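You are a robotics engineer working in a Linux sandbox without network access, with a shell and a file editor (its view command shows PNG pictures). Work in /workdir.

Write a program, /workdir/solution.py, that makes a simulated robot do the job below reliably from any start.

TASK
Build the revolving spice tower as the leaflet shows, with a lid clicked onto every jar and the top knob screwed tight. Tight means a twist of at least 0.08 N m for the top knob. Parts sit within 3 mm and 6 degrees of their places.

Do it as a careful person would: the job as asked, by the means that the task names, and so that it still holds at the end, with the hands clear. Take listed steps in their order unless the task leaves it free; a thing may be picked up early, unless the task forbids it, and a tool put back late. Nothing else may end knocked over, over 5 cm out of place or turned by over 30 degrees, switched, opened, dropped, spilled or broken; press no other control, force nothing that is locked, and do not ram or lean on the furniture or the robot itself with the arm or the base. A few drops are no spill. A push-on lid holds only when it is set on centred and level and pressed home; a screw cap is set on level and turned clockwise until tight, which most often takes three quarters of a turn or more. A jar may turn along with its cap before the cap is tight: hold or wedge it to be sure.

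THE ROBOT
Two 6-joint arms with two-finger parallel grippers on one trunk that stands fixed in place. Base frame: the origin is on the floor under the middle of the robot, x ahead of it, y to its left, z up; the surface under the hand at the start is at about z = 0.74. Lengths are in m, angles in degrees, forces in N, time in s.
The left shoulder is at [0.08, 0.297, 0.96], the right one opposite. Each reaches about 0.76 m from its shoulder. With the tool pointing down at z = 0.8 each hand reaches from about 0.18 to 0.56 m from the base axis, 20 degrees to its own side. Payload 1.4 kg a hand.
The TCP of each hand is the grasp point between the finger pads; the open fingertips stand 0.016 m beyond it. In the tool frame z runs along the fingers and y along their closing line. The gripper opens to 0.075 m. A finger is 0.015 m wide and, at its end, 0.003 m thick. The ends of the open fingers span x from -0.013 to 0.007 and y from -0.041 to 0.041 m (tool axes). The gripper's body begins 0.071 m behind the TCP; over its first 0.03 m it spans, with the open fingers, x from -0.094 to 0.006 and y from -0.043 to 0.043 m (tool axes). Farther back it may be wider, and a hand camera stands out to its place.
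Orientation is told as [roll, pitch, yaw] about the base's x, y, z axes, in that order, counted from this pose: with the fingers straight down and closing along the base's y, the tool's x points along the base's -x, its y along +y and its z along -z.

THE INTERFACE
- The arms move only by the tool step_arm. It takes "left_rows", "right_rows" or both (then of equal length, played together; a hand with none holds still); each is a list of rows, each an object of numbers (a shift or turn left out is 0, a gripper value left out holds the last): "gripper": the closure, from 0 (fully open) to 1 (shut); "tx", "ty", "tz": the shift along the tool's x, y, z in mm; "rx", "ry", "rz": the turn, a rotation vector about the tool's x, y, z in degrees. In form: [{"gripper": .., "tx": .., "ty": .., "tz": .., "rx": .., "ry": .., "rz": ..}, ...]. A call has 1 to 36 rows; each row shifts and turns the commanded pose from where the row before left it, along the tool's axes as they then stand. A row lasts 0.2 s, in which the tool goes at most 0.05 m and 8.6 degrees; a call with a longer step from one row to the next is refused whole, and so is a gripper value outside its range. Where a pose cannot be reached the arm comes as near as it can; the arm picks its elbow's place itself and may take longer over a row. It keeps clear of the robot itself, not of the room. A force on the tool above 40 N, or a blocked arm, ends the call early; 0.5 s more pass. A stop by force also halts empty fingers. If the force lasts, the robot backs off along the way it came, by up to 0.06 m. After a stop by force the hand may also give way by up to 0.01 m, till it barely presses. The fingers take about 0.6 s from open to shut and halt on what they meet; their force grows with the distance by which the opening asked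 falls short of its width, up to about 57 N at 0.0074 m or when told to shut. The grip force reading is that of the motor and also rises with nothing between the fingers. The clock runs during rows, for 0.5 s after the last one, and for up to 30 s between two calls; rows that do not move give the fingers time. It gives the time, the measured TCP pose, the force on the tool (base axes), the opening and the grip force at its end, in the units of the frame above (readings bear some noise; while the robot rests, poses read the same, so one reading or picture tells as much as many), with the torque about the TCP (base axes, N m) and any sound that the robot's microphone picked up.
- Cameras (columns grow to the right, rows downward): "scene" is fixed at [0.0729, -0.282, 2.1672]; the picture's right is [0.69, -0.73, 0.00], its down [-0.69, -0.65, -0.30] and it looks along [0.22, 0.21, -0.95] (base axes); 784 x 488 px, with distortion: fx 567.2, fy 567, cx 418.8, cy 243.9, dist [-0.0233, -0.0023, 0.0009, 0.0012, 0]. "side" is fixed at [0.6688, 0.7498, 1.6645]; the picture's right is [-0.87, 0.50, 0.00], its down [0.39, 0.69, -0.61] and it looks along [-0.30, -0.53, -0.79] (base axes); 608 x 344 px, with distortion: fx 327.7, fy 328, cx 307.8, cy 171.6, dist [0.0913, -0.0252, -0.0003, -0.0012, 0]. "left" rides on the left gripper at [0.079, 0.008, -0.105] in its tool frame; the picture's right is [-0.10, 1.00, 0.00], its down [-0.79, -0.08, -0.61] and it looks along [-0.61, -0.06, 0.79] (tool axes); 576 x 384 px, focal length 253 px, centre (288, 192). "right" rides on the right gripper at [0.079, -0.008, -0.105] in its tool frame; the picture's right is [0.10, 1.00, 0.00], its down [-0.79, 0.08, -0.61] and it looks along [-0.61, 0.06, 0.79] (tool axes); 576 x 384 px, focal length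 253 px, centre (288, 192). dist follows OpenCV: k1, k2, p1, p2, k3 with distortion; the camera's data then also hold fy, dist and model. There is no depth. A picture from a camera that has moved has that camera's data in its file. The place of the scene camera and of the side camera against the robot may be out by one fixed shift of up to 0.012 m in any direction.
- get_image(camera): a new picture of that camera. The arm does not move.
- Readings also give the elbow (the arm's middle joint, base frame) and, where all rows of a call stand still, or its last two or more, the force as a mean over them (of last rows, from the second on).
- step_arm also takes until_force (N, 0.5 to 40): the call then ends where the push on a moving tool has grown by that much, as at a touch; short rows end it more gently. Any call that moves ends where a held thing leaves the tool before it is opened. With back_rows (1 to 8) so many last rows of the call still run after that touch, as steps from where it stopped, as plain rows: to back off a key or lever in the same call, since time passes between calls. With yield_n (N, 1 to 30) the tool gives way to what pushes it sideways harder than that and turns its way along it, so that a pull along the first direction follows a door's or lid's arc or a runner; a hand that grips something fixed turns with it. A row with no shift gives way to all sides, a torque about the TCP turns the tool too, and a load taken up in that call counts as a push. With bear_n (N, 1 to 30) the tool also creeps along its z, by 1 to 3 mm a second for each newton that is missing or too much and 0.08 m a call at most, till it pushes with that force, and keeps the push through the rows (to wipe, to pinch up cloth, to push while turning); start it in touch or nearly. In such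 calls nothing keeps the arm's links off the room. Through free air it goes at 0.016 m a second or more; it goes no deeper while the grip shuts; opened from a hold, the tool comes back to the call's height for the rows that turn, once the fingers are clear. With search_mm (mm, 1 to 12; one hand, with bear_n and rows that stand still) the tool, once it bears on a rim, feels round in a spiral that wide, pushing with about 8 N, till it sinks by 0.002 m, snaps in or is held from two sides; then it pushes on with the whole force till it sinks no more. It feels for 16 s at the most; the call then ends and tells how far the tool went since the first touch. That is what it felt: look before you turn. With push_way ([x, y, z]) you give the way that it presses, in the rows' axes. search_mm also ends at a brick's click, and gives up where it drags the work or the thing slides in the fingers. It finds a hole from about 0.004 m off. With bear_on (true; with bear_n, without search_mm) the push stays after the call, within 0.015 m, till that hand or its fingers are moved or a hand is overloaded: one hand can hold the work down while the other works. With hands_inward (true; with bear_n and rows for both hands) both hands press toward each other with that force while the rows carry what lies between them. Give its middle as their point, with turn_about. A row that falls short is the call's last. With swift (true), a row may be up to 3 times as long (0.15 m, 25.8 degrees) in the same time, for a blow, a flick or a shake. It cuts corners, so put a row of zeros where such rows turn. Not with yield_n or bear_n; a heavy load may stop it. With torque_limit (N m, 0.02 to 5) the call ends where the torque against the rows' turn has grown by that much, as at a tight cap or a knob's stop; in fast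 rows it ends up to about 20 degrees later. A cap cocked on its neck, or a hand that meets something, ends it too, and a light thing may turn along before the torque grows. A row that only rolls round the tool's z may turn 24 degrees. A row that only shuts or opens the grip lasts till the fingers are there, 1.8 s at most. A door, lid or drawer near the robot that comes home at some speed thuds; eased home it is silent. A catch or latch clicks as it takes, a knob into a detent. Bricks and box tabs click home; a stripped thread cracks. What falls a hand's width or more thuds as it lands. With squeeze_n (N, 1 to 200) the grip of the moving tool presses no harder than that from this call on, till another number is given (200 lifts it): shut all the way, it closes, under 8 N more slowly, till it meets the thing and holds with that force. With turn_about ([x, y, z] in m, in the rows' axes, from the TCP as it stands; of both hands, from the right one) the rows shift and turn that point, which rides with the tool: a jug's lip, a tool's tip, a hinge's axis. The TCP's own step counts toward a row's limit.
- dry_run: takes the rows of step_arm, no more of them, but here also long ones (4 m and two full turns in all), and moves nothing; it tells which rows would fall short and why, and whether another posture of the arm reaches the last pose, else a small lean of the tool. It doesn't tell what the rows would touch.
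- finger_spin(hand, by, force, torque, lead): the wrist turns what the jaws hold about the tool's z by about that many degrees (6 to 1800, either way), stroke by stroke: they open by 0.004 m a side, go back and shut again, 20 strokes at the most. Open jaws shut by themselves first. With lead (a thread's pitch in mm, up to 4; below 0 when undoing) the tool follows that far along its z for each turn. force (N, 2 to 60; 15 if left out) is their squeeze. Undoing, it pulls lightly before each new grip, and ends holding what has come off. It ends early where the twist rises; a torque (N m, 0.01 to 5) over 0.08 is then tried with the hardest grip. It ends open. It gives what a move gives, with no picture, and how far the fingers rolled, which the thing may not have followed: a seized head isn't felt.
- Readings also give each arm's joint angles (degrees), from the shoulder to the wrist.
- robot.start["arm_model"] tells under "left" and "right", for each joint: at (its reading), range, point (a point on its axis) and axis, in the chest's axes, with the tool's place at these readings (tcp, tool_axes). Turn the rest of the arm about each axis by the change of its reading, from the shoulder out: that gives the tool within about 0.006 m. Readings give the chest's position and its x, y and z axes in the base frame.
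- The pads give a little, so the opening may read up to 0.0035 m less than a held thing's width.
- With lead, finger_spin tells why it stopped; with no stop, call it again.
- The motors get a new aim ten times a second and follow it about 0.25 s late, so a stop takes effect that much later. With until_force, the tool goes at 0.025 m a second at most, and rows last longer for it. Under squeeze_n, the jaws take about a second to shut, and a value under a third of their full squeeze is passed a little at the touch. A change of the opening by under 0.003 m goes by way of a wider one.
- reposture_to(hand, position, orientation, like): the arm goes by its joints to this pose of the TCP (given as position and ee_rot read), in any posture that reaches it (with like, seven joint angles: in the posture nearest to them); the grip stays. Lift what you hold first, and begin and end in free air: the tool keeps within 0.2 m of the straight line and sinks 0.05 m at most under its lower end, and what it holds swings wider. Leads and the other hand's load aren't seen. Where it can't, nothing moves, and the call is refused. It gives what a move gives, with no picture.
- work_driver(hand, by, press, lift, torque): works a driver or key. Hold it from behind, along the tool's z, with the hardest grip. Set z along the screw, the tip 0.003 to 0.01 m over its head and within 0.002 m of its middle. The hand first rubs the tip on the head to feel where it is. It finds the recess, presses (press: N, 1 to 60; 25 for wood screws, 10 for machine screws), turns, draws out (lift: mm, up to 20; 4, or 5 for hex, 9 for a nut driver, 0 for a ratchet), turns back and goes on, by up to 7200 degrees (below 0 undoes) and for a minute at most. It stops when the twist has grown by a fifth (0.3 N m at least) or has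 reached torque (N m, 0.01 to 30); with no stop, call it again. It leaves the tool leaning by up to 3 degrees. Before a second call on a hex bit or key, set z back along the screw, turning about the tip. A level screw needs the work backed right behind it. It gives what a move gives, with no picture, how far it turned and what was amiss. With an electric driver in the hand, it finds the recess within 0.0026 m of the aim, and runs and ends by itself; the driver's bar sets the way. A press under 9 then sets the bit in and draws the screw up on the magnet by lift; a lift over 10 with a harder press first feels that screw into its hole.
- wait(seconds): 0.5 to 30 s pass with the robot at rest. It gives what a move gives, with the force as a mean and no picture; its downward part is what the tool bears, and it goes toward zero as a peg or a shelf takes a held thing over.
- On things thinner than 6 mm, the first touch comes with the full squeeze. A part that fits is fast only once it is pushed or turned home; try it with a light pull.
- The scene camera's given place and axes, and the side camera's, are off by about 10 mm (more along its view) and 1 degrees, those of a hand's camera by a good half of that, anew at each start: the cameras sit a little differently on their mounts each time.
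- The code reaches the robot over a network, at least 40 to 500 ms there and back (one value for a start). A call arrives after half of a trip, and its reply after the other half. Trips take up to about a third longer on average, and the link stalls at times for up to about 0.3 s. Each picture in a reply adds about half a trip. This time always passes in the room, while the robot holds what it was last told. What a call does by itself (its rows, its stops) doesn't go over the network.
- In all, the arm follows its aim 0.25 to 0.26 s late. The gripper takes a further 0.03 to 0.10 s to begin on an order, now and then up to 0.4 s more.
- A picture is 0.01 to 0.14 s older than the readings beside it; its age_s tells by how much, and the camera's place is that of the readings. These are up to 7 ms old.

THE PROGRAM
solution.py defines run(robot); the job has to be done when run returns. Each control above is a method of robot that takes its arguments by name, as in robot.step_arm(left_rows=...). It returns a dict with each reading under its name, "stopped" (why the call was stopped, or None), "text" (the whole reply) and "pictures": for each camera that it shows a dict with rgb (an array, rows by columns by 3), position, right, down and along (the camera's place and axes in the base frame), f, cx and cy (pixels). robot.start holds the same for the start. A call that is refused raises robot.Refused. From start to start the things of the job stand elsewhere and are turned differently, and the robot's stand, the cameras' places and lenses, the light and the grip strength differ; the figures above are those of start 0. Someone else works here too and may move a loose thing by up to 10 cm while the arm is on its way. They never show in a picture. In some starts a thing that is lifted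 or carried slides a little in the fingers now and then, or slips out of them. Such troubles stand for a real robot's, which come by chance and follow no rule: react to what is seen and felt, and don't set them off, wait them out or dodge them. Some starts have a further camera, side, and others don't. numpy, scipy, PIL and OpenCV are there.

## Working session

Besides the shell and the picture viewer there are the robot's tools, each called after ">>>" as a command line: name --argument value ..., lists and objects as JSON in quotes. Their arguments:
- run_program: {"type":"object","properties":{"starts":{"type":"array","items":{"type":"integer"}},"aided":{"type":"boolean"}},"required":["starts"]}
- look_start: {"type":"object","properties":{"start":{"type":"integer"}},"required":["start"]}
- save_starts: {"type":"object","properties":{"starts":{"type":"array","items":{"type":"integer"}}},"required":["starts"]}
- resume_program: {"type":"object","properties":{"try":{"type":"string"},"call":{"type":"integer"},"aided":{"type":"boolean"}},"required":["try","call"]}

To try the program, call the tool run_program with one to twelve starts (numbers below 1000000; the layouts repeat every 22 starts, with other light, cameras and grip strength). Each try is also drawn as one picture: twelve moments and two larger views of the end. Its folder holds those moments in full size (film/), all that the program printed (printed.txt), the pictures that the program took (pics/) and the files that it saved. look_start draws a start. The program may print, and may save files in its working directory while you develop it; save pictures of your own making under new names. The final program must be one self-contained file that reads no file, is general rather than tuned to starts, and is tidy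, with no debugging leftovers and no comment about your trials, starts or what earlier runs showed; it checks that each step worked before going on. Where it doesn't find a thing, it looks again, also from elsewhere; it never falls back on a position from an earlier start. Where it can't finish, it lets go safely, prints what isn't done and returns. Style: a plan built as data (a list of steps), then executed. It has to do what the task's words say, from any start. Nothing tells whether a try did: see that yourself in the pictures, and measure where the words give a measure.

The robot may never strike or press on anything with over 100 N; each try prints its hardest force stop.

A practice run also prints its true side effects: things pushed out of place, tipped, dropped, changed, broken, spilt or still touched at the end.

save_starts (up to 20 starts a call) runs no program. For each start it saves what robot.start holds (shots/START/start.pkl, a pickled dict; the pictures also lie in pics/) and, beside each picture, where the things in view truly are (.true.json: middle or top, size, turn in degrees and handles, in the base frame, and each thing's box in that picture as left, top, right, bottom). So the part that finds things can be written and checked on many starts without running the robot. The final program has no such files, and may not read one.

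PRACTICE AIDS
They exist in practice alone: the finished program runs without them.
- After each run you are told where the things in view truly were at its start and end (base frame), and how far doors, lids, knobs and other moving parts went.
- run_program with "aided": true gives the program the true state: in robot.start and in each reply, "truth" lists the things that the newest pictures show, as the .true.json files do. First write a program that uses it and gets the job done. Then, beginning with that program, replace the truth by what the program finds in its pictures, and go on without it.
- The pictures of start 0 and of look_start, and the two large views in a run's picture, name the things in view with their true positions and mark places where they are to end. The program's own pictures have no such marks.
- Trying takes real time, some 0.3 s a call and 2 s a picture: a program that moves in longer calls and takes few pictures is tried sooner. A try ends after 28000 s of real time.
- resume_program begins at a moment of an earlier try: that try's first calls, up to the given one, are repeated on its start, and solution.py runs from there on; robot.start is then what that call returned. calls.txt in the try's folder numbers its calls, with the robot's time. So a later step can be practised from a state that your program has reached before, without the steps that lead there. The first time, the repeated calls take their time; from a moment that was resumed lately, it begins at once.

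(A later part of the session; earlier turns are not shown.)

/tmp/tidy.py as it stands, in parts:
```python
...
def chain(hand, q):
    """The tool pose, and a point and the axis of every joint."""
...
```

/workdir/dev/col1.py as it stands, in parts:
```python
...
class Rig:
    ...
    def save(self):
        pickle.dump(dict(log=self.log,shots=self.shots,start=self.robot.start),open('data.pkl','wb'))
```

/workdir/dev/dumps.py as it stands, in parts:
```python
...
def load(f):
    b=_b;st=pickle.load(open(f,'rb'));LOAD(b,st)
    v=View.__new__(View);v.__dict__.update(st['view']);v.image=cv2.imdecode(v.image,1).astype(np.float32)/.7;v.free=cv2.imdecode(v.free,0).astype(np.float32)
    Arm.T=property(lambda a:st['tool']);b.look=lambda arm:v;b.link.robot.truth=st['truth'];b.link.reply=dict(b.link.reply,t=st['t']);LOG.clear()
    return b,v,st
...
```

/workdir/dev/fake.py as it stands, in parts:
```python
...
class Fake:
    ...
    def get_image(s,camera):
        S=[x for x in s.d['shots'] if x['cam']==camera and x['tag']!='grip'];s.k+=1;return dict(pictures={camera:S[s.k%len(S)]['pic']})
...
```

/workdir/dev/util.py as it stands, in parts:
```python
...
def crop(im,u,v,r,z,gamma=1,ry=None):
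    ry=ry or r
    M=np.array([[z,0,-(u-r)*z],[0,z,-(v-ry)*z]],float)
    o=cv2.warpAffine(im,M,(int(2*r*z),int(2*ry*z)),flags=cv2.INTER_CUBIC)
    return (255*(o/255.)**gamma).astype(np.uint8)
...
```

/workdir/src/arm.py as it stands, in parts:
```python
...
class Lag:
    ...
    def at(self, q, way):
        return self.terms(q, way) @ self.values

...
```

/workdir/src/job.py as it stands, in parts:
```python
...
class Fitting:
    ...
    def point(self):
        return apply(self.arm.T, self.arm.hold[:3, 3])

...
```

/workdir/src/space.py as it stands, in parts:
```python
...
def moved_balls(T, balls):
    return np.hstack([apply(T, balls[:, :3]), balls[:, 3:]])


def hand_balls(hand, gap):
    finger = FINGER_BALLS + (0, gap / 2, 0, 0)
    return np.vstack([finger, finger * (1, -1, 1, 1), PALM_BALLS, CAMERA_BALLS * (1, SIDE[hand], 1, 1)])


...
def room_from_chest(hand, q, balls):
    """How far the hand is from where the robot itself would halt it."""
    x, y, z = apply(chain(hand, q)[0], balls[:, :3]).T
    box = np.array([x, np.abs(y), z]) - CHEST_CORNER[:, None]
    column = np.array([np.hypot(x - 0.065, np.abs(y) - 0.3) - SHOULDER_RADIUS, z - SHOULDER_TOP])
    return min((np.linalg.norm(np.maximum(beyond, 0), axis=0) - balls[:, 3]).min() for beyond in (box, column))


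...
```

>>> run_program --starts '[226,227,228,229,230,231,232,233,234,235,236,237]' --aided false

```text
start 226: the program ran to its end; ended at 1559 s after 764 calls; force stops 0; side effects: none; picture: runs/035_start226/film.png
truly, at the start (base frame, m): spice tower foot middle [0.54, -0.06, 0.838], turned -90.0 degrees; large carousel middle [0.533, 0.11, 0.764], turned -7.0 degrees; large spice jar middle [0.345, -0.104, 0.773], turned -96.0 degrees; large spice jar middle [0.454, 0.238, 0.776], turned -33.0 degrees; large spice jar middle [0.74, 0.241, 0.767], turned 16.0 degrees; large spice jar middle [0.328, 0.22, 0.767], turned -173.0 degrees; small carousel middle [0.701, -0.442, 0.777], turned 5.0 degrees; small spice jar middle [0.329, 0.047, 0.763], turned 113.0 degrees; small spice jar middle [0.322, -0.248, 0.763], turned -114.0 degrees; small spice jar middle [0.31, -0.42, 0.758], turned 96.0 degrees; small spice jar middle [0.56, -0.535, 0.763], turned 162.0 degrees; spacer tube middle [0.404, 0.076, 0.776], turned 7.0 degrees; large spice jar lid middle [0.557, 0.292, 0.755], turned -121.0 degrees; large spice jar lid middle [0.336, 0.304, 0.746], turned 0.0 degrees; large spice jar lid middle [0.649, 0.411, 0.746], turned 144.0 degrees; large spice jar lid middle [0.466, 0.329, 0.753], turned -84.0 degrees
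truly, at the end (base frame, m): spice tower foot middle [0.539, -0.06, 0.838], turned -90.0 degrees; large carousel middle [0.539, -0.06, 0.782], turned -2.0 degrees; large spice jar middle [0.57, -0.094, 0.798], turned 2.0 degrees; large spice jar middle [0.508, -0.026, 0.798], turned -72.0 degrees; large spice jar middle [0.573, -0.029, 0.798], turned -117.0 degrees; large spice jar middle [0.505, -0.091, 0.798], turned 171.0 degrees; small carousel middle [0.539, -0.06, 0.883], turned 61.0 degrees; small spice jar middle [0.498, -0.071, 0.879], turned 85.0 degrees; small spice jar middle [0.579, -0.048, 0.879], turned 44.0 degrees; small spice jar middle [0.527, -0.02, 0.879], turned -140.0 degrees; small spice jar middle [0.55, -0.1, 0.879], turned -69.0 degrees; spacer tube middle [0.539, -0.061, 0.824], turned -27.0 degrees; large spice jar lid middle [0.573, -0.029, 0.825], turned 100.0 degrees; large spice jar lid middle [0.505, -0.091, 0.825], turned 81.0 degrees; large spice jar lid middle [0.57, -0.094, 0.825], turned -89.0 degrees; large spice jar lid middle [0.508, -0.026, 0.825], turned 179.0 degrees
The spice tower is built.

start 227: the program ran to its end; ended at 1551 s after 714 calls; force stops 0; side effects: none; picture: runs/035_start227/film.png
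truly, at the start (base frame, m): spice tower foot middle [0.526, 0.044, 0.838], turned 168.0 degrees; large carousel middle [0.521, 0.262, 0.764], turned -91.0 degrees; large spice jar middle [0.363, 0.242, 0.776], turned 89.0 degrees; large spice jar middle [0.286, 0.181, 0.767], turned 17.0 degrees; large spice jar middle [0.376, 0.517, 0.767], turned -111.0 degrees; large spice jar middle [0.279, 0.26, 0.767], turned -51.0 degrees; small carousel middle [0.528, -0.145, 0.78], turned -90.0 degrees; small spice jar middle [0.358, 0.086, 0.772], turned 154.0 degrees; small spice jar middle [0.689, -0.324, 0.763], turned 55.0 degrees; small spice jar middle [0.677, -0.225, 0.763], turned -104.0 degrees; small spice jar middle [0.444, -0.247, 0.772], turned 166.0 degrees; spacer tube middle [0.276, 0.357, 0.75], turned 95.0 degrees; large spice jar lid middle [0.383, 0.175, 0.755], turned -29.0 degrees; large spice jar lid middle [0.425, 0.419, 0.755], turned 52.0 degrees; large spice jar lid middle [0.696, 0.344, 0.746], turned 48.0 degrees; large spice jar lid middle [0.603, 0.48, 0.746], turned 101.0 degrees
truly, at the end (base frame, m): spice tower foot middle [0.525, 0.044, 0.838], turned 168.0 degrees; large carousel middle [0.525, 0.045, 0.782], turned -84.0 degrees; large spice jar middle [0.496, 0.009, 0.798], turned 146.0 degrees; large spice jar middle [0.561, 0.016, 0.798], turned 88.0 degrees; large spice jar middle [0.49, 0.074, 0.798], turned -179.0 degrees; large spice jar middle [0.554, 0.08, 0.798], turned 111.0 degrees; small carousel middle [0.526, 0.045, 0.883], turned -80.0 degrees; small spice jar middle [0.491, 0.069, 0.879], turned 158.0 degrees; small spice jar middle [0.549, 0.079, 0.879], turned -76.0 degrees; small spice jar middle [0.56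, 0.021, 0.879], turned 32.0 degrees; small spice jar middle [0.501, 0.011, 0.879], turned -168.0 degrees; spacer tube middle [0.526, 0.044, 0.824], turned 88.0 degrees; large spice jar lid middle [0.554, 0.08, 0.825], turned 150.0 degrees; large spice jar lid middle [0.561, 0.016, 0.825], turned 178.0 degrees; large spice jar lid middle [0.49, 0.074, 0.825], turned 8.0 degrees; large spice jar lid middle [0.496, 0.009, 0.825], turned 137.0 degrees
The spice tower is built.

start 228: the program ran to its end; ended at 1539 s after 707 calls; force stops 0; side effects: none; picture: runs/035_start228/film.png
truly, at the start (base frame, m): spice tower foot middle [0.54, -0.06, 0.838], turned -90.0 degrees; large carousel middle [0.556, 0.117, 0.764], turned -7.0 degrees; large spice jar middle [0.323, 0.027, 0.767], turned 1.0 degrees; large spice jar middle [0.401, 0.159, 0.776], turned 39.0 degrees; large spice jar middle [0.525, 0.28, 0.776], turned 177.0 degrees; large spice jar middle [0.45, 0.318, 0.776], turned -29.0 degrees; small carousel middle [0.577, -0.278, 0.78], turned -22.0 degrees; small spice jar middle [0.412, -0.369, 0.772], turned 89.0 degrees; small spice jar middle [0.396, -0.013, 0.772], turned 57.0 degrees; small spice jar middle [0.328, -0.07, 0.763], turned -1.0 degrees; small spice jar middle [0.334, -0.498, 0.758], turned -174.0 degrees; spacer tube middle [0.328, 0.096, 0.767], turned -164.0 degrees; large spice jar lid middle [0.571, 0.413, 0.746], turned -53.0 degrees; large spice jar lid middle [0.741, 0.315, 0.746], turned 41.0 degrees; large spice jar lid middle [0.358, 0.393, 0.746], turned 84.0 degrees; large spice jar lid middle [0.379, 0.237, 0.755], turned 97.0 degrees
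truly, at the end (base frame, m): spice tower foot middle [0.538, -0.061, 0.838], turned -90.0 degrees; large carousel middle [0.538, -0.061, 0.782], turned -8.0 degrees; large spice jar middle [0.51, -0.024, 0.798], turned -101.0 degrees; large spice jar middle [0.501, -0.089, 0.798], turned 26.0 degrees; large spice jar middle [0.574, -0.032, 0.798], turned 34.0 degrees; large spice jar middle [0.566, -0.097, 0.798], turned 108.0 degrees; small carousel middle [0.539, -0.061, 0.883], turned 61.0 degrees; small spice jar middle [0.579, -0.049, 0.879], turned -53.0 degrees; small spice jar middle [0.55, -0.101, 0.879], turned 121.0 degrees; small spice jar middle [0.499, -0.072, 0.879], turned 67.0 degrees; small spice jar middle [0.528, -0.02, 0.879], turned 149.0 degrees; spacer tube middle [0.539, -0.061, 0.824], turned 155.0 degrees; large spice jar lid middle [0.566, -0.097, 0.825], turned 61.0 degrees; large spice jar lid middle [0.51, -0.024, 0.825], turned -11.0 degrees; large spice jar lid middle [0.501, -0.089, 0.825], turned 93.0 degrees; large spice jar lid middle [0.574, -0.032, 0.825], turned -91.0 degrees
The spice tower is built.

start 229: the program ran to its end; ended at 1760 s after 762 calls; force stops 0; side effects: none; picture: runs/035_start229/film.png
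truly, at the start (base frame, m): spice tower foot middle [0.54, 0.04, 0.838], turned -90.0 degrees; large carousel middle [0.578, 0.225, 0.764], turned -90.0 degrees; large spice jar middle [0.433, 0.489, 0.767], turned -168.0 degrees; large spice jar middle [0.331, 0.202, 0.767], turned 156.0 degrees; large spice jar middle [0.549, 0.37, 0.776], turned 151.0 degrees; large spice jar middle [0.378, 0.377, 0.776], turned -42.0 degrees; small carousel middle [0.578, -0.145, 0.78], turned -90.0 degrees; small spice jar middle [0.339, -0.037, 0.763], turned -13.0 degrees; small spice jar middle [0.342, -0.105, 0.763], turned 77.0 degrees; small spice jar middle [0.471, -0.167, 0.772], turned -103.0 degrees; small spice jar middle [0.369, -0.39, 0.763], turned -140.0 degrees; spacer tube middle [0.344, 0.255, 0.767], turned -95.0 degrees; large spice jar lid middle [0.353, 0.474, 0.746], turned 19.0 degrees; large spice jar lid middle [0.438, 0.199, 0.755], turned -26.0 degrees; large spice jar lid middle [0.735, 0.384, 0.746], turned -118.0 degrees; large spice jar lid middle [0.51, 0.519, 0.746], turned -34.0 degrees
truly, at the end (base frame, m): spice tower foot middle [0.539, 0.041, 0.838], turned -90.0 degrees; large carousel middle [0.538, 0.041, 0.782], turned -84.0 degrees; large spice jar middle [0.574, 0.013, 0.798], turned -65.0 degrees; large spice jar middle [0.567, 0.077, 0.798], turned -36.0 degrees; large spice jar middle [0.509, 0.005, 0.798], turned -164.0 degrees; large spice jar middle [0.502, 0.07, 0.798], turned -94.0 degrees; small carousel middle [0.539, 0.041, 0.883], turned -19.0 degrees; small spice jar middle [0.501, 0.023, 0.879], turned 66.0 degrees; small spice jar middle [0.52, 0.079, 0.879], turned 69.0 degrees; small spice jar middle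 [0.576, 0.06, 0.879], turned 144.0 degrees; small spice jar middle [0.557, 0.004, 0.879], turned -21.0 degrees; spacer tube middle [0.539, 0.041, 0.824], turned -120.0 degrees; large spice jar lid middle [0.509, 0.005, 0.825], turned 35.0 degrees; large spice jar lid middle [0.567, 0.077, 0.825], turned 154.0 degrees; large spice jar lid middle [0.502, 0.07, 0.825], turned -164.0 degrees; large spice jar lid middle [0.574, 0.013, 0.825], turned 84.0 degrees
The spice tower is built.

start 230: the program ran to its end; ended at 1596 s after 727 calls; force stops 0; side effects: none; picture: runs/035_start230/film.png
truly, at the start (base frame, m): spice tower foot middle [0.44, 0.14, 0.838], turned -90.0 degrees; large carousel middle [0.478, 0.325, 0.764], turned -90.0 degrees; large spice jar middle [0.305, 0.255, 0.776], turned -90.0 degrees; large spice jar middle [0.268, 0.328, 0.776], turned 163.0 degrees; large spice jar middle [0.297, 0.433, 0.776], turned 60.0 degrees; large spice jar middle [0.577, 0.448, 0.772], turned -167.0 degrees; small carousel middle [0.452, -0.07, 0.78], turned -140.0 degrees; small spice jar middle [0.235, 0.223, 0.763], turned 111.0 degrees; small spice jar middle [0.641, -0.258, 0.763], turned -90.0 degrees; small spice jar middle [0.316, -0.178, 0.772], turned -160.0 degrees; small spice jar middle [0.628, -0.087, 0.763], turned 164.0 degrees; spacer tube middle [0.326, 0.334, 0.776], turned -159.0 degrees; large spice jar lid middle [0.311, 0.171, 0.755], turned 83.0 degrees; large spice jar lid middle [0.277, 0.59, 0.746], turned 76.0 degrees; large spice jar lid middle [0.319, 0.509, 0.755], turned 81.0 degrees; large spice jar lid middle [0.481, 0.555, 0.746], turned -105.0 degrees
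truly, at the end (base frame, m): spice tower foot middle [0.44, 0.14, 0.838], turned -90.0 degrees; large carousel middle [0.44, 0.14, 0.782], turned -78.0 degrees; large spice jar middle [0.478, 0.116, 0.798], turned -26.0 degrees; large spice jar middle [0.464, 0.179, 0.798], turned -52.0 degrees; large spice jar middle [0.401, 0.166, 0.798], turned -25.0 degrees; large spice jar middle [0.414, 0.101, 0.798], turned -121.0 degrees; small carousel middle [0.44, 0.14, 0.883], turned -76.0 degrees; small spice jar middle [0.418, 0.104, 0.879], turned -136.0 degrees; small spice jar middle [0.476, 0.118, 0.879], turned 50.0 degrees; small spice jar middle [0.404, 0.162, 0.879], turned -132.0 degrees; small spice jar middle [0.462, 0.176, 0.879], turned 16.0 degrees; spacer tube middle [0.44, 0.14, 0.824], turned 71.0 degrees; large spice jar lid middle [0.464, 0.179, 0.825], turned -100.0 degrees; large spice jar lid middle [0.414, 0.101, 0.825], turned 88.0 degrees; large spice jar lid middle [0.401, 0.166, 0.825], turned -4.0 degrees; large spice jar lid middle [0.478, 0.116, 0.825], turned 8.0 degrees
The spice tower is built.

start 231: the program ran to its end; ended at 1980 s after 798 calls; force stops 0; side effects: none; picture: runs/035_start231/film.png
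truly, at the start (base frame, m): spice tower foot middle [0.54, 0.04, 0.838], turned -90.0 degrees; large carousel middle [0.578, 0.225, 0.764], turned -90.0 degrees; large spice jar middle [0.422, 0.295, 0.776], turned -172.0 degrees; large spice jar middle [0.363, 0.493, 0.767], turned -143.0 degrees; large spice jar middle [0.336, 0.397, 0.771], turned -109.0 degrees; large spice jar middle [0.443, 0.393, 0.776], turned -90.0 degrees; small carousel middle [0.578, -0.145, 0.78], turned -90.0 degrees; small spice jar middle [0.335, 0.15, 0.763], turned -65.0 degrees; small spice jar middle [0.681, -0.408, 0.763], turned 55.0 degrees; small spice jar middle [0.446, -0.408, 0.763], turned -100.0 degrees; small spice jar middle [0.721, -0.246, 0.763], turned 36.0 degrees; spacer tube middle [0.324, 0.004, 0.75], turned -95.0 degrees; large spice jar lid middle [0.551, 0.516, 0.746], turned 6.0 degrees; large spice jar lid middle [0.334, 0.273, 0.746], turned 14.0 degrees; large spice jar lid middle [0.676, 0.351, 0.752], turned 142.0 degrees; large spice jar lid middle [0.457, 0.226, 0.755], turned -89.0 degrees
truly, at the end (base frame, m): spice tower foot middle [0.543, 0.038, 0.838], turned -87.0 degrees; large carousel middle [0.543, 0.038, 0.782], turned -83.0 degrees; large spice jar middle [0.507, 0.067, 0.798], turned 158.0 degrees; large spice jar middle [0.514, 0.002, 0.798], turned -124.0 degrees; large spice jar middle [0.571, 0.074, 0.798], turned 76.0 degrees; large spice jar middle [0.579, 0.01, 0.798], turned 35.0 degrees; small carousel middle [0.543, 0.038, 0.883], turned -92.0 degrees; small spice jar middle [0.515, 0.069, 0.879], turned -85.0 degrees; small spice jar middle [0.571, 0.008, 0.879], turned -165.0 degrees; small spice jar middle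 [0.512, 0.01, 0.879], turned -50.0 degrees; small spice jar middle [0.574, 0.067, 0.879], turned -119.0 degrees; spacer tube middle [0.543, 0.038, 0.824], turned -175.0 degrees; large spice jar lid middle [0.571, 0.074, 0.825], turned -145.0 degrees; large spice jar lid middle [0.507, 0.067, 0.825], turned 6.0 degrees; large spice jar lid middle [0.514, 0.002, 0.825], turned -168.0 degrees; large spice jar lid middle [0.579, 0.01, 0.825], turned 61.0 degrees
The spice tower is built.

start 232: the program ran to its end; ended at 1837 s after 792 calls; force stops 0; side effects: none; picture: runs/035_start232/film.png
truly, at the start (base frame, m): spice tower foot middle [0.526, -0.107, 0.838], turned 90.0 degrees; large carousel middle [0.528, 0.075, 0.764], turned -90.0 degrees; large spice jar middle [0.693, 0.136, 0.767], turned -117.0 degrees; large spice jar middle [0.262, 0.098, 0.762], turned -92.0 degrees; large spice jar middle [0.35, 0.21, 0.776], turned 2.0 degrees; large spice jar middle [0.616, 0.358, 0.767], turned -91.0 degrees; small carousel middle [0.528, -0.295, 0.78], turned -90.0 degrees; small spice jar middle [0.273, -0.108, 0.763], turned -74.0 degrees; small spice jar middle [0.414, -0.397, 0.772], turned 44.0 degrees; small spice jar middle [0.273, -0.281, 0.763], turned -120.0 degrees; small spice jar middle [0.523, -0.458, 0.772], turned -66.0 degrees; spacer tube middle [0.34, 0.015, 0.776], turned -96.0 degrees; large spice jar lid middle [0.427, 0.158, 0.755], turned -90.0 degrees; large spice jar lid middle [0.532, 0.202, 0.755], turned 82.0 degrees; large spice jar lid middle [0.493, 0.279, 0.753], turned 173.0 degrees; large spice jar lid middle [0.379, 0.347, 0.746], turned 160.0 degrees
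truly, at the end (base frame, m): spice tower foot middle [0.525, -0.107, 0.838], turned 89.0 degrees; large carousel middle [0.525, -0.107, 0.782], turned -165.0 degrees; large spice jar middle [0.564, -0.13, 0.798], turned 95.0 degrees; large spice jar middle [0.501, -0.146, 0.798], turned 62.0 degrees; large spice jar middle [0.484, -0.084, 0.798], turned -88.0 degrees; large spice jar middle [0.547, -0.067, 0.798], turned 140.0 degrees; small carousel middle [0.525, -0.107, 0.883], turned -31.0 degrees; small spice jar middle [0.514, -0.066, 0.879], turned 134.0 degrees; small spice jar middle [0.534, -0.147, 0.879], turned 151.0 degrees; small spice jar middle [0.565, -0.096, 0.879], turned 148.0 degrees; small spice jar middle [0.483, -0.117, 0.879], turned -40.0 degrees; large spice jar lid middle [0.501, -0.146, 0.825], turned -9.0 degrees; large spice jar lid middle [0.564, -0.13, 0.825], turned -105.0 degrees; large spice jar lid middle [0.484, -0.084, 0.825], turned 89.0 degrees; large spice jar lid middle [0.547, -0.067, 0.825], turned 31.0 degrees; small spice jar lid middle [0.565, -0.096, 0.901], turned -138.0 degrees
The spice tower is built.

start 233: the program ran to its end; ended at 1688 s after 785 calls; force stops 0; side effects: none; picture: runs/035_start233/film.png
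truly, at the start (base frame, m): spice tower foot middle [0.428, 0.229, 0.838], turned -111.0 degrees; large carousel middle [0.478, 0.425, 0.764], turned -90.0 degrees; large spice jar middle [0.231, 0.341, 0.767], turned 161.0 degrees; large spice jar middle [0.351, 0.431, 0.776], turned 3.0 degrees; large spice jar middle [0.286, 0.671, 0.767], turned -110.0 degrees; large spice jar middle [0.234, 0.543, 0.767], turned -75.0 degrees; small carousel middle [0.48, 0.005, 0.78], turned -88.0 degrees; small spice jar middle [0.24, 0.193, 0.763], turned 13.0 degrees; small spice jar middle [0.577, -0.178, 0.763], turned 57.0 degrees; small spice jar middle [0.241, -0.083, 0.767], turned 32.0 degrees; small spice jar middle [0.362, -0.235, 0.763], turned 137.0 degrees; spacer tube middle [0.427, 0.11, 0.776], turned -48.0 degrees; large spice jar lid middle [0.353, 0.546, 0.755], turned -135.0 degrees; large spice jar lid middle [0.221, 0.459, 0.746], turned -123.0 degrees; large spice jar lid middle [0.451, 0.7, 0.746], turned 40.0 degrees; large spice jar lid middle [0.648, 0.618, 0.746], turned -4.0 degrees
truly, at the end (base frame, m): spice tower foot middle [0.428, 0.229, 0.838], turned -111.0 degrees; large carousel middle [0.428, 0.229, 0.782], turned -133.0 degrees; large spice jar middle [0.429, 0.183, 0.798], turned 166.0 degrees; large spice jar middle [0.427, 0.275, 0.798], turned -109.0 degrees; large spice jar middle [0.382, 0.227, 0.798], turned -169.0 degrees; large spice jar middle [0.474, 0.23, 0.798], turned 92.0 degrees; small carousel middle [0.428, 0.229, 0.883], turned -75.0 degrees; small spice jar middle [0.392, 0.25, 0.879], turned 45.0 degrees; small spice jar middle [0.406, 0.192, 0.879], turned 102.0 degrees; small spice jar middle [0.465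, 0.208, 0.879], turned -24.0 degrees; small spice jar middle [0.45, 0.265, 0.879], turned 76.0 degrees; spacer tube middle [0.428, 0.229, 0.824], turned -84.0 degrees; large spice jar lid middle [0.429, 0.183, 0.825], turned -79.0 degrees; large spice jar lid middle [0.382, 0.227, 0.825], turned 142.0 degrees; large spice jar lid middle [0.474, 0.23, 0.825], turned 178.0 degrees; large spice jar lid middle [0.427, 0.275, 0.825], turned -101.0 degrees
The spice tower is built.

start 234: the program ran to its end; ended at 2410 s after 1104 calls; force stops 0; side effects: none; picture: runs/035_start234/film.png
truly, at the start (base frame, m): spice tower foot middle [0.59, -0.11, 0.838], turned -90.0 degrees; large carousel middle [0.628, 0.075, 0.764], turned -90.0 degrees; large spice jar middle [0.444, 0.175, 0.776], turned 70.0 degrees; large spice jar middle [0.385, 0.063, 0.771], turned 45.0 degrees; large spice jar middle [0.368, -0.13, 0.767], turned 109.0 degrees; large spice jar middle [0.758, 0.335, 0.767], turned -82.0 degrees; small carousel middle [0.641, -0.283, 0.78], turned -99.0 degrees; small spice jar middle [0.452, -0.3, 0.772], turned 46.0 degrees; small spice jar middle [0.375, -0.466, 0.763], turned 63.0 degrees; small spice jar middle [0.66, -0.559, 0.763], turned -90.0 degrees; small spice jar middle [0.729, -0.395, 0.767], turned 39.0 degrees; spacer tube middle [0.534, -0.293, 0.776], turned 105.0 degrees; large spice jar lid middle [0.485, 0.095, 0.755], turned 16.0 degrees; large spice jar lid middle [0.52, 0.365, 0.746], turned 43.0 degrees; large spice jar lid middle [0.769, 0.138, 0.746], turned 64.0 degrees; large spice jar lid middle [0.543, 0.21, 0.755], turned -105.0 degrees
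truly, at the end (base frame, m): spice tower foot middle [0.588, -0.11, 0.838], turned -90.0 degrees; large carousel middle [0.588, -0.11, 0.782], turned -162.0 degrees; large spice jar middle [0.608, -0.069, 0.798], turned -85.0 degrees; large spice jar middle [0.628, -0.131, 0.798], turned -132.0 degrees; large spice jar middle [0.547, -0.089, 0.798], turned 49.0 degrees; large spice jar middle [0.566, -0.151, 0.798], turned -88.0 degrees; small carousel middle [0.588, -0.111, 0.883], turned -106.0 degrees; small spice jar middle [0.551, -0.132, 0.879], turned 65.0 degrees; small spice jar middle [0.567, -0.074, 0.879], turned 34.0 degrees; small spice jar middle [0.624, -0.09, 0.879], turned 143.0 degrees; small spice jar middle [0.608, -0.147, 0.879], turned 167.0 degrees; spacer tube middle [0.588, -0.11, 0.824], turned 121.0 degrees; large spice jar lid middle [0.566, -0.151, 0.825], turned 32.0 degrees; large spice jar lid middle [0.608, -0.069, 0.825], turned -152.0 degrees; large spice jar lid middle [0.547, -0.089, 0.825], turned -146.0 degrees; large spice jar lid middle [0.628, -0.131, 0.825], turned 3.0 degrees
The spice tower is built.

start 235: the program ran to its end; ended at 2060 s after 886 calls; force stops 0; side effects: none; picture: runs/035_start235/film.png
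truly, at the start (base frame, m): spice tower foot middle [0.608, -0.124, 0.838], turned 165.0 degrees; large carousel middle [0.628, 0.075, 0.764], turned -90.0 degrees; large spice jar middle [0.393, 0.0, 0.772], turned -161.0 degrees; large spice jar middle [0.449, -0.1, 0.776], turned -58.0 degrees; large spice jar middle [0.417, 0.154, 0.776], turned -163.0 degrees; large spice jar middle [0.704, 0.235, 0.776], turned -152.0 degrees; small carousel middle [0.628, -0.295, 0.78], turned -90.0 degrees; small spice jar middle [0.671, -0.41, 0.772], turned -80.0 degrees; small spice jar middle [0.463, -0.24, 0.772], turned 45.0 degrees; small spice jar middle [0.467, -0.466, 0.772], turned -70.0 degrees; small spice jar middle [0.524, -0.373, 0.772], turned 41.0 degrees; spacer tube middle [0.384, -0.309, 0.767], turned -87.0 degrees; large spice jar lid middle [0.527, 0.158, 0.755], turned -90.0 degrees; large spice jar lid middle [0.434, 0.328, 0.746], turned 14.0 degrees; large spice jar lid middle [0.628, 0.268, 0.755], turned 39.0 degrees; large spice jar lid middle [0.53, 0.333, 0.746], turned -119.0 degrees
truly, at the end (base frame, m): spice tower foot middle [0.606, -0.125, 0.838], turned 164.0 degrees; large carousel middle [0.606, -0.125, 0.782], turned 142.0 degrees; large spice jar middle [0.612, -0.171, 0.798], turned -88.0 degrees; large spice jar middle [0.56, -0.131, 0.798], turned -83.0 degrees; large spice jar middle [0.6, -0.079, 0.798], turned 58.0 degrees; large spice jar middle [0.651, -0.119, 0.798], turned 41.0 degrees; small carousel middle [0.606, -0.125, 0.883], turned -107.0 degrees; small spice jar middle [0.626, -0.162, 0.879], turned 44.0 degrees; small spice jar middle [0.643, -0.105, 0.879], turned -110.0 degrees; small spice jar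 middle [0.569, -0.144, 0.879], turned -48.0 degrees; small spice jar middle [0.586, -0.087, 0.879], turned -13.0 degrees; spacer tube middle [0.606, -0.125, 0.824], turned -42.0 degrees; large spice jar lid middle [0.6, -0.079, 0.825], turned 142.0 degrees; large spice jar lid middle [0.651, -0.119, 0.825], turned 136.0 degrees; large spice jar lid middle [0.56, -0.131, 0.825], turned -23.0 degrees; large spice jar lid middle [0.612, -0.171, 0.825], turned -105.0 degrees
The spice tower is built.

start 236: the program ran to its end; ended at 1597 s after 761 calls; force stops 0; side effects: none; picture: runs/035_start236/film.png
truly, at the start (base frame, m): spice tower foot middle [0.54, 0.09, 0.838], turned -90.0 degrees; large carousel middle [0.563, 0.306, 0.764], turned -2.0 degrees; large spice jar middle [0.34, 0.171, 0.772], turned 150.0 degrees; large spice jar middle [0.325, 0.366, 0.767], turned 97.0 degrees; large spice jar middle [0.407, 0.279, 0.776], turned 83.0 degrees; large spice jar middle [0.403, 0.391, 0.776], turned 23.0 degrees; small carousel middle [0.589, -0.136, 0.78], turned 104.0 degrees; small spice jar middle [0.466, -0.031, 0.772], turned 157.0 degrees; small spice jar middle [0.335, 0.051, 0.763], turned 88.0 degrees; small spice jar middle [0.331, -0.205, 0.763], turned -82.0 degrees; small spice jar middle [0.31, -0.016, 0.763], turned -79.0 degrees; spacer tube middle [0.406, -0.173, 0.776], turned -71.0 degrees; large spice jar lid middle [0.495, 0.54, 0.746], turned -120.0 degrees; large spice jar lid middle [0.675, 0.437, 0.752], turned 152.0 degrees; large spice jar lid middle [0.409, 0.555, 0.746], turned -124.0 degrees; large spice jar lid middle [0.624, 0.534, 0.746], turned -119.0 degrees
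truly, at the end (base frame, m): spice tower foot middle [0.539, 0.091, 0.838], turned -90.0 degrees; large carousel middle [0.54, 0.09, 0.782], turned -60.0 degrees; large spice jar middle [0.528, 0.046, 0.798], turned -96.0 degrees; large spice jar middle [0.584, 0.079, 0.798], turned -148.0 degrees; large spice jar middle [0.551, 0.135, 0.798], turned -23.0 degrees; large spice jar middle [0.495, 0.102, 0.798], turned -10.0 degrees; small carousel middle [0.54, 0.091, 0.883], turned -170.0 degrees; small spice jar middle [0.564, 0.125, 0.879], turned 69.0 degrees; small spice jar middle [0.506, 0.115, 0.879], turned 103.0 degrees; small spice jar middle [0.574, 0.066, 0.879], turned 126.0 degrees; small spice jar middle [0.516, 0.056, 0.879], turned 26.0 degrees; spacer tube middle [0.539, 0.091, 0.824], turned -79.0 degrees; large spice jar lid middle [0.528, 0.046, 0.825], turned -77.0 degrees; large spice jar lid middle [0.495, 0.102, 0.825], turned 129.0 degrees; large spice jar lid middle [0.584, 0.079, 0.825], turned 4.0 degrees; large spice jar lid middle [0.551, 0.135, 0.825], turned 112.0 degrees
The spice tower is built.

start 237: the program ran to its end; ended at 1594 s after 803 calls; force stops 1, the hardest at 40 N; side effects: none; picture: runs/035_start237/film.png
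truly, at the start (base frame, m): spice tower foot middle [0.563, -0.069, 0.838], turned -93.0 degrees; large carousel middle [0.578, 0.125, 0.764], turned -90.0 degrees; large spice jar middle [0.379, 0.065, 0.776], turned -124.0 degrees; large spice jar middle [0.339, -0.095, 0.772], turned -78.0 degrees; large spice jar middle [0.331, 0.261, 0.767], turned 54.0 degrees; large spice jar middle [0.43, 0.401, 0.767], turned 172.0 degrees; small carousel middle [0.578, -0.245, 0.78], turned -90.0 degrees; small spice jar middle [0.445, 0.098, 0.772], turned 176.0 degrees; small spice jar middle [0.405, -0.439, 0.772], turned -26.0 degrees; small spice jar middle [0.369, -0.353, 0.772], turned -124.0 degrees; small spice jar middle [0.406, -0.51, 0.763], turned 101.0 degrees; spacer tube middle [0.319, 0.202, 0.767], turned -69.0 degrees; large spice jar lid middle [0.365, 0.383, 0.746], turned 174.0 degrees; large spice jar lid middle [0.61, 0.246, 0.755], turned -3.0 degrees; large spice jar lid middle [0.746, 0.299, 0.746], turned -83.0 degrees; large spice jar lid middle [0.628, 0.323, 0.755], turned 116.0 degrees
truly, at the end (base frame, m): spice tower foot middle [0.561, -0.068, 0.838], turned -94.0 degrees; large carousel middle [0.561, -0.067, 0.782], turned -179.0 degrees; large spice jar middle [0.527, -0.035, 0.798], turned 147.0 degrees; large spice jar middle [0.594, -0.099, 0.798], turned 14.0 degrees; large spice jar middle [0.529, -0.1, 0.798], turned 30.0 degrees; large spice jar middle [0.592, -0.034, 0.798], turned 22.0 degrees; small carousel middle [0.561, -0.068, 0.883], turned -31.0 degrees; small spice jar middle [0.52, -0.077, 0.879], turned -146.0 degrees; small spice jar middle [0.571, -0.108, 0.879], turned 92.0 degrees; small spice jar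 middle [0.551, -0.026, 0.879], turned 166.0 degrees; small spice jar middle [0.602, -0.057, 0.879], turned -37.0 degrees; spacer tube middle [0.561, -0.068, 0.824], turned -161.0 degrees; large spice jar lid middle [0.594, -0.099, 0.825], turned -46.0 degrees; large spice jar lid middle [0.592, -0.034, 0.825], turned -129.0 degrees; large spice jar lid middle [0.529, -0.1, 0.825], turned -50.0 degrees; large spice jar lid middle [0.527, -0.035, 0.825], turned 10.0 degrees
The spice tower is built.
```

```bash
cd /workdir; cat > dev/ends.py <<'E'
import sys,glob,json,numpy as np,cv2
from PIL import Image, ImageDraw
runs=sorted(glob.glob(f'/workdir/runs/{sys.argv[1]}_*'))
W=Image.new('RGB',(1560,260*((len(runs)+5)//6)))
for i,r in enumerate(runs):
    c=json.load(open(r+'/pics/000_scene.json')); h=json.load(open([f for f in sorted(glob.glob(r+'/pics/*.json'),key=lambda f:int(f.split('/')[-1].split('_')[0])) if 'scene' not in f][-1]))
    p=np.array(h['position'])+.15*np.array(h['along'])-.06*np.array(h['down']); d=np.array([*p[:2],.9])-c['position']
    u=c['cx']+c['f']*d@c['right']/(d@c['along']); v=c['cy']+c['f']*d@c['down']/(d@c['along']); k=c['f']*.12/(d@c['along'])
    f=sorted(glob.glob(r+'/pics/*scene.png'),key=lambda f:int(f.split('/')[-1].split('_')[0]))[-1]
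    im=Image.open(f).crop([int(x) for x in (u-k,v-k,u+k,v+k)]).resize((260,260),Image.LANCZOS); ImageDraw.Draw(im).text((3,3),r[-3:],fill=(0,255,0)); W.paste(im,(260*(i%6),260*(i//6)))
W.save('/tmp/m.png')
E
python3 dev/ends.py 035; for r in runs/035_*; do echo $r scenes: $(ls $r/pics/*scene.png | xargs -n1 basename | cut -d_ -f1 | sort -n | tr '\n' ' '); done; grep -v -E "step_arm$|get_image$" runs/035_start237/calls.txt | tr '\n' ';'
```

```text
runs/035_start226 scenes: 000 007 358 367 393 821
runs/035_start227 scenes: 000 007 315 323 349 772
runs/035_start228 scenes: 000 007 328 336 360 767
runs/035_start229 scenes: 000 007 326 345 356 381 822
runs/035_start230 scenes: 000 007 324 333 363 786
runs/035_start231 scenes: 000 007 335 359 372 407 858
runs/035_start232 scenes: 000 007 399 407 432 853
runs/035_start233 scenes: 000 007 327 346 354 387 558 843
runs/035_start234 scenes: 000 007 299 427 446 464 630 675 684 711 1167
runs/035_start235 scenes: 000 007 320 453 461 487 626 949
runs/035_start236 scenes: 000 007 332 342 368 821
runs/035_start237 scenes: 000 007 360 369 394 456 860
2 5.5 s reposture_to;4 10.9 s reposture_to;23 42.4 s reposture_to;41 72.2 s reposture_to;161 328.7 s reposture_to;221 434.6 s reposture_to;273 535.9 s reposture_to;285 564.9 s reposture_to;317 630.3 s reposture_to;386 767.6 s reposture_to;410 816.9 s reposture_to;424 854.7 s reposture_to;592 1156.5 s reposture_to;802 1593.5 s reposture_to;
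```

View /tmp/m.png

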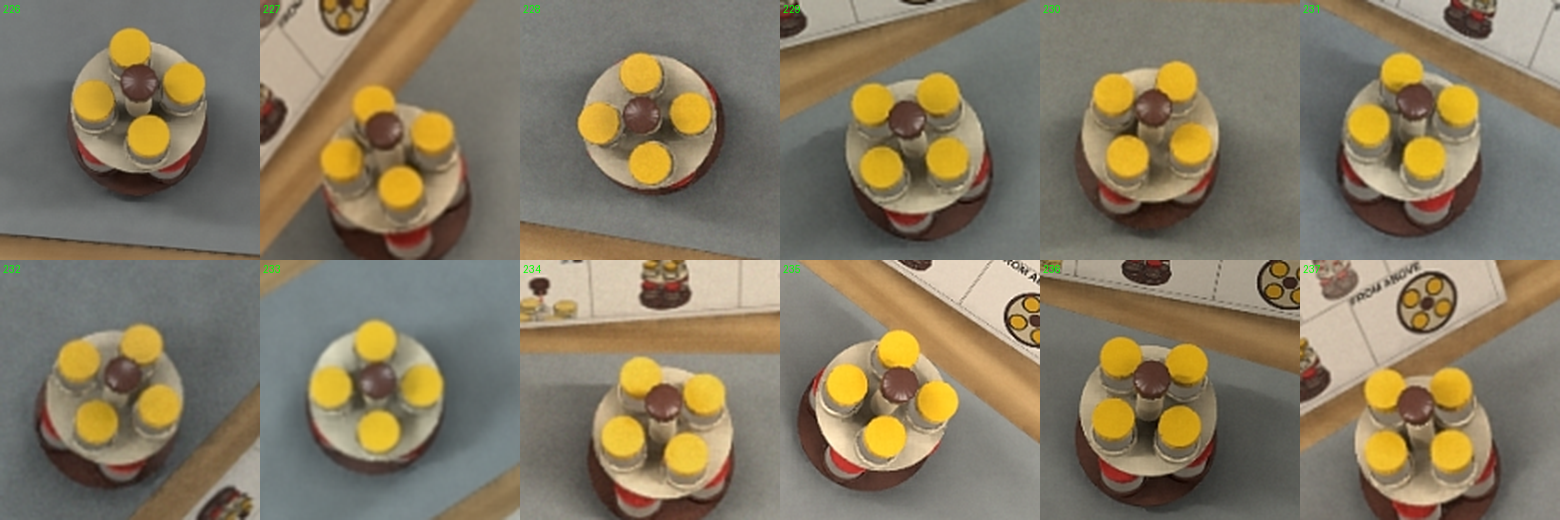

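```bash
cd /workdir; python3 - <<'E'
L=[l.split() for l in open('runs/035_start237/calls.txt')]
for i,l in enumerate(L):
    if l[3]=='reposture_to' and i>45: print(l[0],l[1],[(m[3][0],round(float(m[1])-float(p[1]),1)) for p,m in zip(L[i-6:i+4],L[i-5:i+5])])
E
ls runs/035_start237/pics/*.png | xargs -n1 basename | sed 's/.png//;s/_left/l/;s/_right/r/;s/_scene/S/' | tr '\n' ' '
```

```text
161 328.7 [('s', 1.0), ('s', 2.0), ('s', 1.2), ('g', 0.1), ('s', 7.8), ('r', 0.8), ('s', 3.9), ('s', 0.9), ('g', 0.1), ('s', 2.7)]
221 434.6 [('g', 0.1), ('s', 6.8), ('s', 0.9), ('g', 0.1), ('s', 2.2), ('r', 0.8), ('s', 3.6), ('s', 0.8), ('g', 0.1), ('s', 2.0)]
273 535.9 [('s', 1.0), ('s', 1.8), ('g', 0.1), ('s', 8.9), ('s', 0.8), ('r', 0.8), ('s', 7.2), ('s', 0.8), ('g', 0.1), ('s', 1.7)]
285 564.9 [('s', 1.0), ('s', 2.0), ('s', 1.4), ('g', 0.1), ('s', 7.5), ('r', 0.8), ('s', 7.7), ('s', 1.0), ('g', 0.1), ('s', 2.4)]
317 630.3 [('s', 1.0), ('s', 1.8), ('g', 0.0), ('s', 8.6), ('s', 1.1), ('r', 0.8), ('g', 0.1), ('s', 11.2), ('s', 2.6), ('s', 1.2)]
386 767.6 [('s', 1.0), ('s', 0.9), ('s', 1.8), ('g', 0.1), ('s', 7.4), ('r', 0.8), ('s', 6.1), ('s', 1.0), ('g', 0.0), ('s', 2.5)]
410 816.9 [('s', 5.8), ('s', 1.0), ('g', 0.1), ('s', 8.2), ('s', 2.4), ('r', 0.8), ('g', 0.1), ('s', 9.3), ('s', 2.8), ('s', 0.8)]
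424 854.7 [('s', 1.0), ('s', 2.2), ('s', 1.2), ('g', 0.1), ('s', 8.5), ('r', 0.8), ('s', 6.4), ('s', 1.4), ('g', 0.1), ('s', 1.5)]
592 1156.5 [('s', 1.0), ('s', 0.9), ('s', 1.9), ('g', 0.0), ('s', 7.7), ('r', 0.8), ('s', 8.0), ('s', 5.0), ('s', 1.0), ('g', 0.0)]
802 1593.5 [('s', 1.0), ('s', 1.0), ('s', 2.0), ('s', 7.9), ('s', 1.7), ('r', 0.8), ('g', 0.1)]
000l 000r 000S 000_side 007S 009l 012l 014l 017l 019l 022l 024l 026l 031r 034r 036r 039r 041r 044r 046r 048r 056r 061r 064r 080r 085r 089r 092r 102r 106r 114r 118r 122r 125r 135r 138r 146r 150r 154r 156r 166r 170r 178r 181r 189r 195l 199l 201l 210l 220l 223l 227l 229l 240l 243l 251l 254l 260l 264l 266l 278l 281l 289l 292l 296l 298l 309l 316r 323r 329l 336l 339l 343l 346l 356l 360S 364r 368r 369S 371r 384r 389r 393r 394S 396r 408r 412r 417r 419r 428r 433l 438l 440l 449l 452l 456S 460l 467l 473r 480r 483r 487r 489r 498r 502r 509r 512r 516r 518r 528r 531r 535r 537r 548r 551r 559r 562r 566r 568r 579r 582r 590r 593r 597r 599r 610r 613r 620r 624r 628r 630r 641r 647l 651l 654l 673l 676l 860S 
```

```bash
cd /workdir; cat > dev/at.py <<'E'
# at.py run firstcall lastcall : montage of the pictures taken between these calls
import sys,glob,json
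from PIL import Image, ImageDraw
r='/workdir/runs/'+sys.argv[1]
G=[l.split() for l in open(r+'/calls.txt') if 'get_image' in l]
P=[f for f in sorted(glob.glob(r+'/pics/*.png'),key=lambda f:int(f.split('/')[-1].split('_')[0])) if '/000_' not in f]
rs=list(zip(map(int,sys.argv[2::2]),map(int,sys.argv[3::2])))
S=[(g,f) for g,f in zip(G,P) if any(a<=int(g[0])<=b for a,b in rs)]
W=Image.new('RGB',(420*min(4,len(S)),280*((len(S)+3)//4)))
for i,(g,f) in enumerate(S):
    im=Image.open(f).resize((420,280)); ImageDraw.Draw(im).text((3,3),f'{g[0]} {g[1]}s {f.split("/")[-1]}',fill=(0,255,0)); W.paste(im,(420*(i%4),280*(i//4)))
    j=json.load(open(f[:-3]+'json')); print(g[0],f.split('/')[-1],j['position'],j['along'])
W.save('/tmp/m.png')
E
python3 dev/at.py 035_start237 205 240; sed -n '214,240p' runs/035_start237/calls.txt | awk '{printf "%s:%s:%s ", $1,$2,substr($4,1,4)} END{print ""}'
```

```text
206 240_left.png [0.4003, 0.0061, 0.8961] [0.8878, -0.4592, -0.0312]
209 243_left.png [0.4952, 0.129, 0.8697] [0.2811, -0.9152, -0.2888]
216 251_left.png [0.3403, -0.1024, 0.8693] [0.9679, 0.0872, -0.2358]
219 254_left.png [0.2367, 0.3348, 0.8154] [0.9208, 0.3754, -0.106]
224 260_left.png [0.2308, 0.4068, 0.8164] [0.9812, -0.1324, -0.1401]
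228 264_left.png [0.231, 0.4072, 0.8164] [0.9809, -0.1335, -0.1416]
230 266_left.png [0.4411, 0.0494, 0.9299] [0.6477, -0.694, -0.3142]
214:422.5:step 215:423.7:step 216:423.8:get_ 217:430.6:step 218:431.5:step 219:431.6:get_ 220:433.8:step 221:434.6:repo 222:438.2:step 223:439.0:step 224:439.1:get_ 225:441.1:step 226:442.7:step 227:444.4:step 228:444.5:get_ 229:449.5:step 230:449.6:get_ 231:451.7:step 232:453.7:step 233:455.3:step 234:458.1:step 235:459.3:step 236:460.5:step 237:461.5:step 238:462.5:step 239:463.4:step 240:465.2:step 
```

View /tmp/m.png

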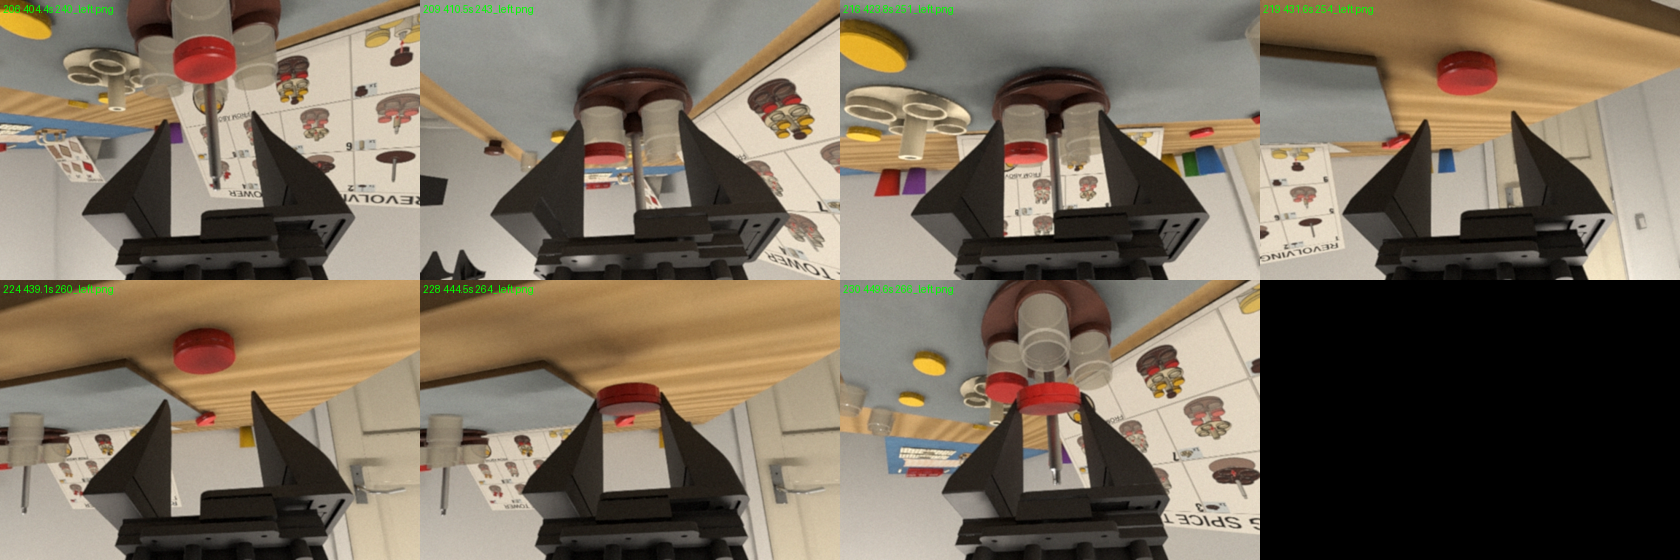

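```bash
cd /workdir; cp solution.py old/solution_tidy035.py; cat > solution.py <<'E'
def run(robot):
    s=robot.start
    print(s['stopped']); print('\n'.join(l for l in s['text'].split('\n') if not l.startswith(('right','chest'))))
    for c in ('left','side','scene'): robot.get_image(camera=c)
E
```

```text
(no output)
```

>>> resume_program --try "035_start237" --call 220

```text
start 237: the program ran to its end; ended at 434 s after 3 calls; force stops 1, the hardest at 40 N; side effects: none; picture: runs/036_start237/film.png
truly, at the start (base frame, m): spice tower foot middle [0.563, -0.069, 0.838], turned -93.0 degrees; large carousel middle [0.578, 0.125, 0.764], turned -90.0 degrees; large spice jar middle [0.379, 0.065, 0.776], turned -124.0 degrees; large spice jar middle [0.339, -0.095, 0.772], turned -78.0 degrees; large spice jar middle [0.331, 0.261, 0.767], turned 54.0 degrees; large spice jar middle [0.43, 0.401, 0.767], turned 172.0 degrees; small carousel middle [0.578, -0.245, 0.78], turned -90.0 degrees; small spice jar middle [0.445, 0.098, 0.772], turned 176.0 degrees; small spice jar middle [0.405, -0.439, 0.772], turned -26.0 degrees; small spice jar middle [0.369, -0.353, 0.772], turned -124.0 degrees; small spice jar middle [0.406, -0.51, 0.763], turned 101.0 degrees; spacer tube middle [0.319, 0.202, 0.767], turned -69.0 degrees; large spice jar lid middle [0.365, 0.383, 0.746], turned 174.0 degrees; large spice jar lid middle [0.61, 0.246, 0.755], turned -3.0 degrees; large spice jar lid middle [0.746, 0.299, 0.746], turned -83.0 degrees; large spice jar lid middle [0.628, 0.323, 0.755], turned 116.0 degrees
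truly, at the end (base frame, m): spice tower foot middle [0.563, -0.069, 0.838], turned -93.0 degrees; large carousel middle [0.563, -0.068, 0.782], turned -2.0 degrees; large spice jar middle [0.594, -0.102, 0.798], turned -36.0 degrees; large spice jar middle [0.532, -0.035, 0.798], turned -167.0 degrees; large spice jar middle [0.596, -0.037, 0.798], turned -154.0 degrees; large spice jar middle [0.53, -0.101, 0.798], turned -161.0 degrees; small carousel middle [0.578, -0.245, 0.78], turned -90.0 degrees; small spice jar middle [0.445, 0.098, 0.772], turned 176.0 degrees; small spice jar middle [0.405, -0.439, 0.772], turned -26.0 degrees; small spice jar middle [0.369, -0.353, 0.772], turned -124.0 degrees; small spice jar middle [0.406, -0.51, 0.763], turned 101.0 degrees; spacer tube middle [0.319, 0.202, 0.767], turned -69.0 degrees; large spice jar lid middle [0.365, 0.383, 0.746], turned 174.0 degrees; large spice jar lid middle [0.53, -0.101, 0.825], turned 49.0 degrees; large spice jar lid middle [0.746, 0.299, 0.746], turned -83.0 degrees; large spice jar lid middle [0.628, 0.323, 0.755], turned 116.0 degrees
stopped in row 7 (left hand): the force on the tool passed its limit at 40 N (the readings are from after the stop); the commanded pose is now the measured one
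t: 433.8
left_position: [0.3581, 0.3838, 0.7645]
left_ee_rot: [1.6, -46.1, 24.4]
left_force: [-1.6, -0.6, 2.4]
left_moment: [-0.09, 0.06, -0.05]
left_finger_gap: 0.0635
left_finger_force: 0.2
left_joint angles: [-11.1, 19.7, 0.0, 159.9, -44.7, 101.2, 9.4]
left_elbow: [0.1668, 0.321, 1.2079]
left joints allow a turn about the tool's z of: [130.0, -110.0]
stops so far: 1, the hardest at 40 N
stopped in row 7 (left hand): the force on the tool passed its limit at 40 N (the readings are from after the stop); the commanded pose is now the measured one
```

```bash
cd /workdir; cp old/solution_tidy035.py solution.py; ls runs/036_start237/pics; python3 - <<'E'
from PIL import Image
import glob,json,numpy as np
exec(open('solution.py').read())
r='runs/036_start237/pics/'
W=Image.new('RGB',(900+600,600))
W.paste(Image.open(glob.glob(r+'*left.png')[0]).resize((900,600)),(0,0))
f=glob.glob(r+'*side.png')[0]; c=json.load(open(f[:-3]+'json')); d=np.array([.27,.35,.8])-c['position']
u=c['cx']+c['f']*d@c['right']/(d@c['along']); v=c['cy']+c['f']*d@c['down']/(d@c['along']); k=c['f']*.25/(d@c['along'])
W.paste(Image.open(f).crop([int(x) for x in (u-k,v-k,u+k,v+k)]).resize((600,600),Image.LANCZOS).point(lambda x:255*(x/255)**.6),(900,0)); W.save('/tmp/m.png')
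q=np.radians([-11.1,19.7,159.9,-44.7,101.2,9.4]); b=hand_balls('left',.064); print(room_from_chest('left',q,b))
w=moved_balls(chain('left',q)[0],b); print((w[:,2]-w[:,3]).min(), w[-9:].round(3))
E
```

```text
257_left.json
257_left.png
258_side.json
258_side.png
259_scene.json
259_scene.png
0.03313877289407645
0.7494112573510873 [[0.226 0.316 0.784 0.012]
 [0.221 0.327 0.785 0.012]
 [0.216 0.337 0.785 0.012]
 [0.245 0.329 0.788 0.017]
 [0.238 0.344 0.789 0.017]
 [0.255 0.341 0.803 0.018]
 [0.266 0.343 0.816 0.016]
 [0.277 0.346 0.828 0.014]
 [0.287 0.349 0.841 0.012]]
```

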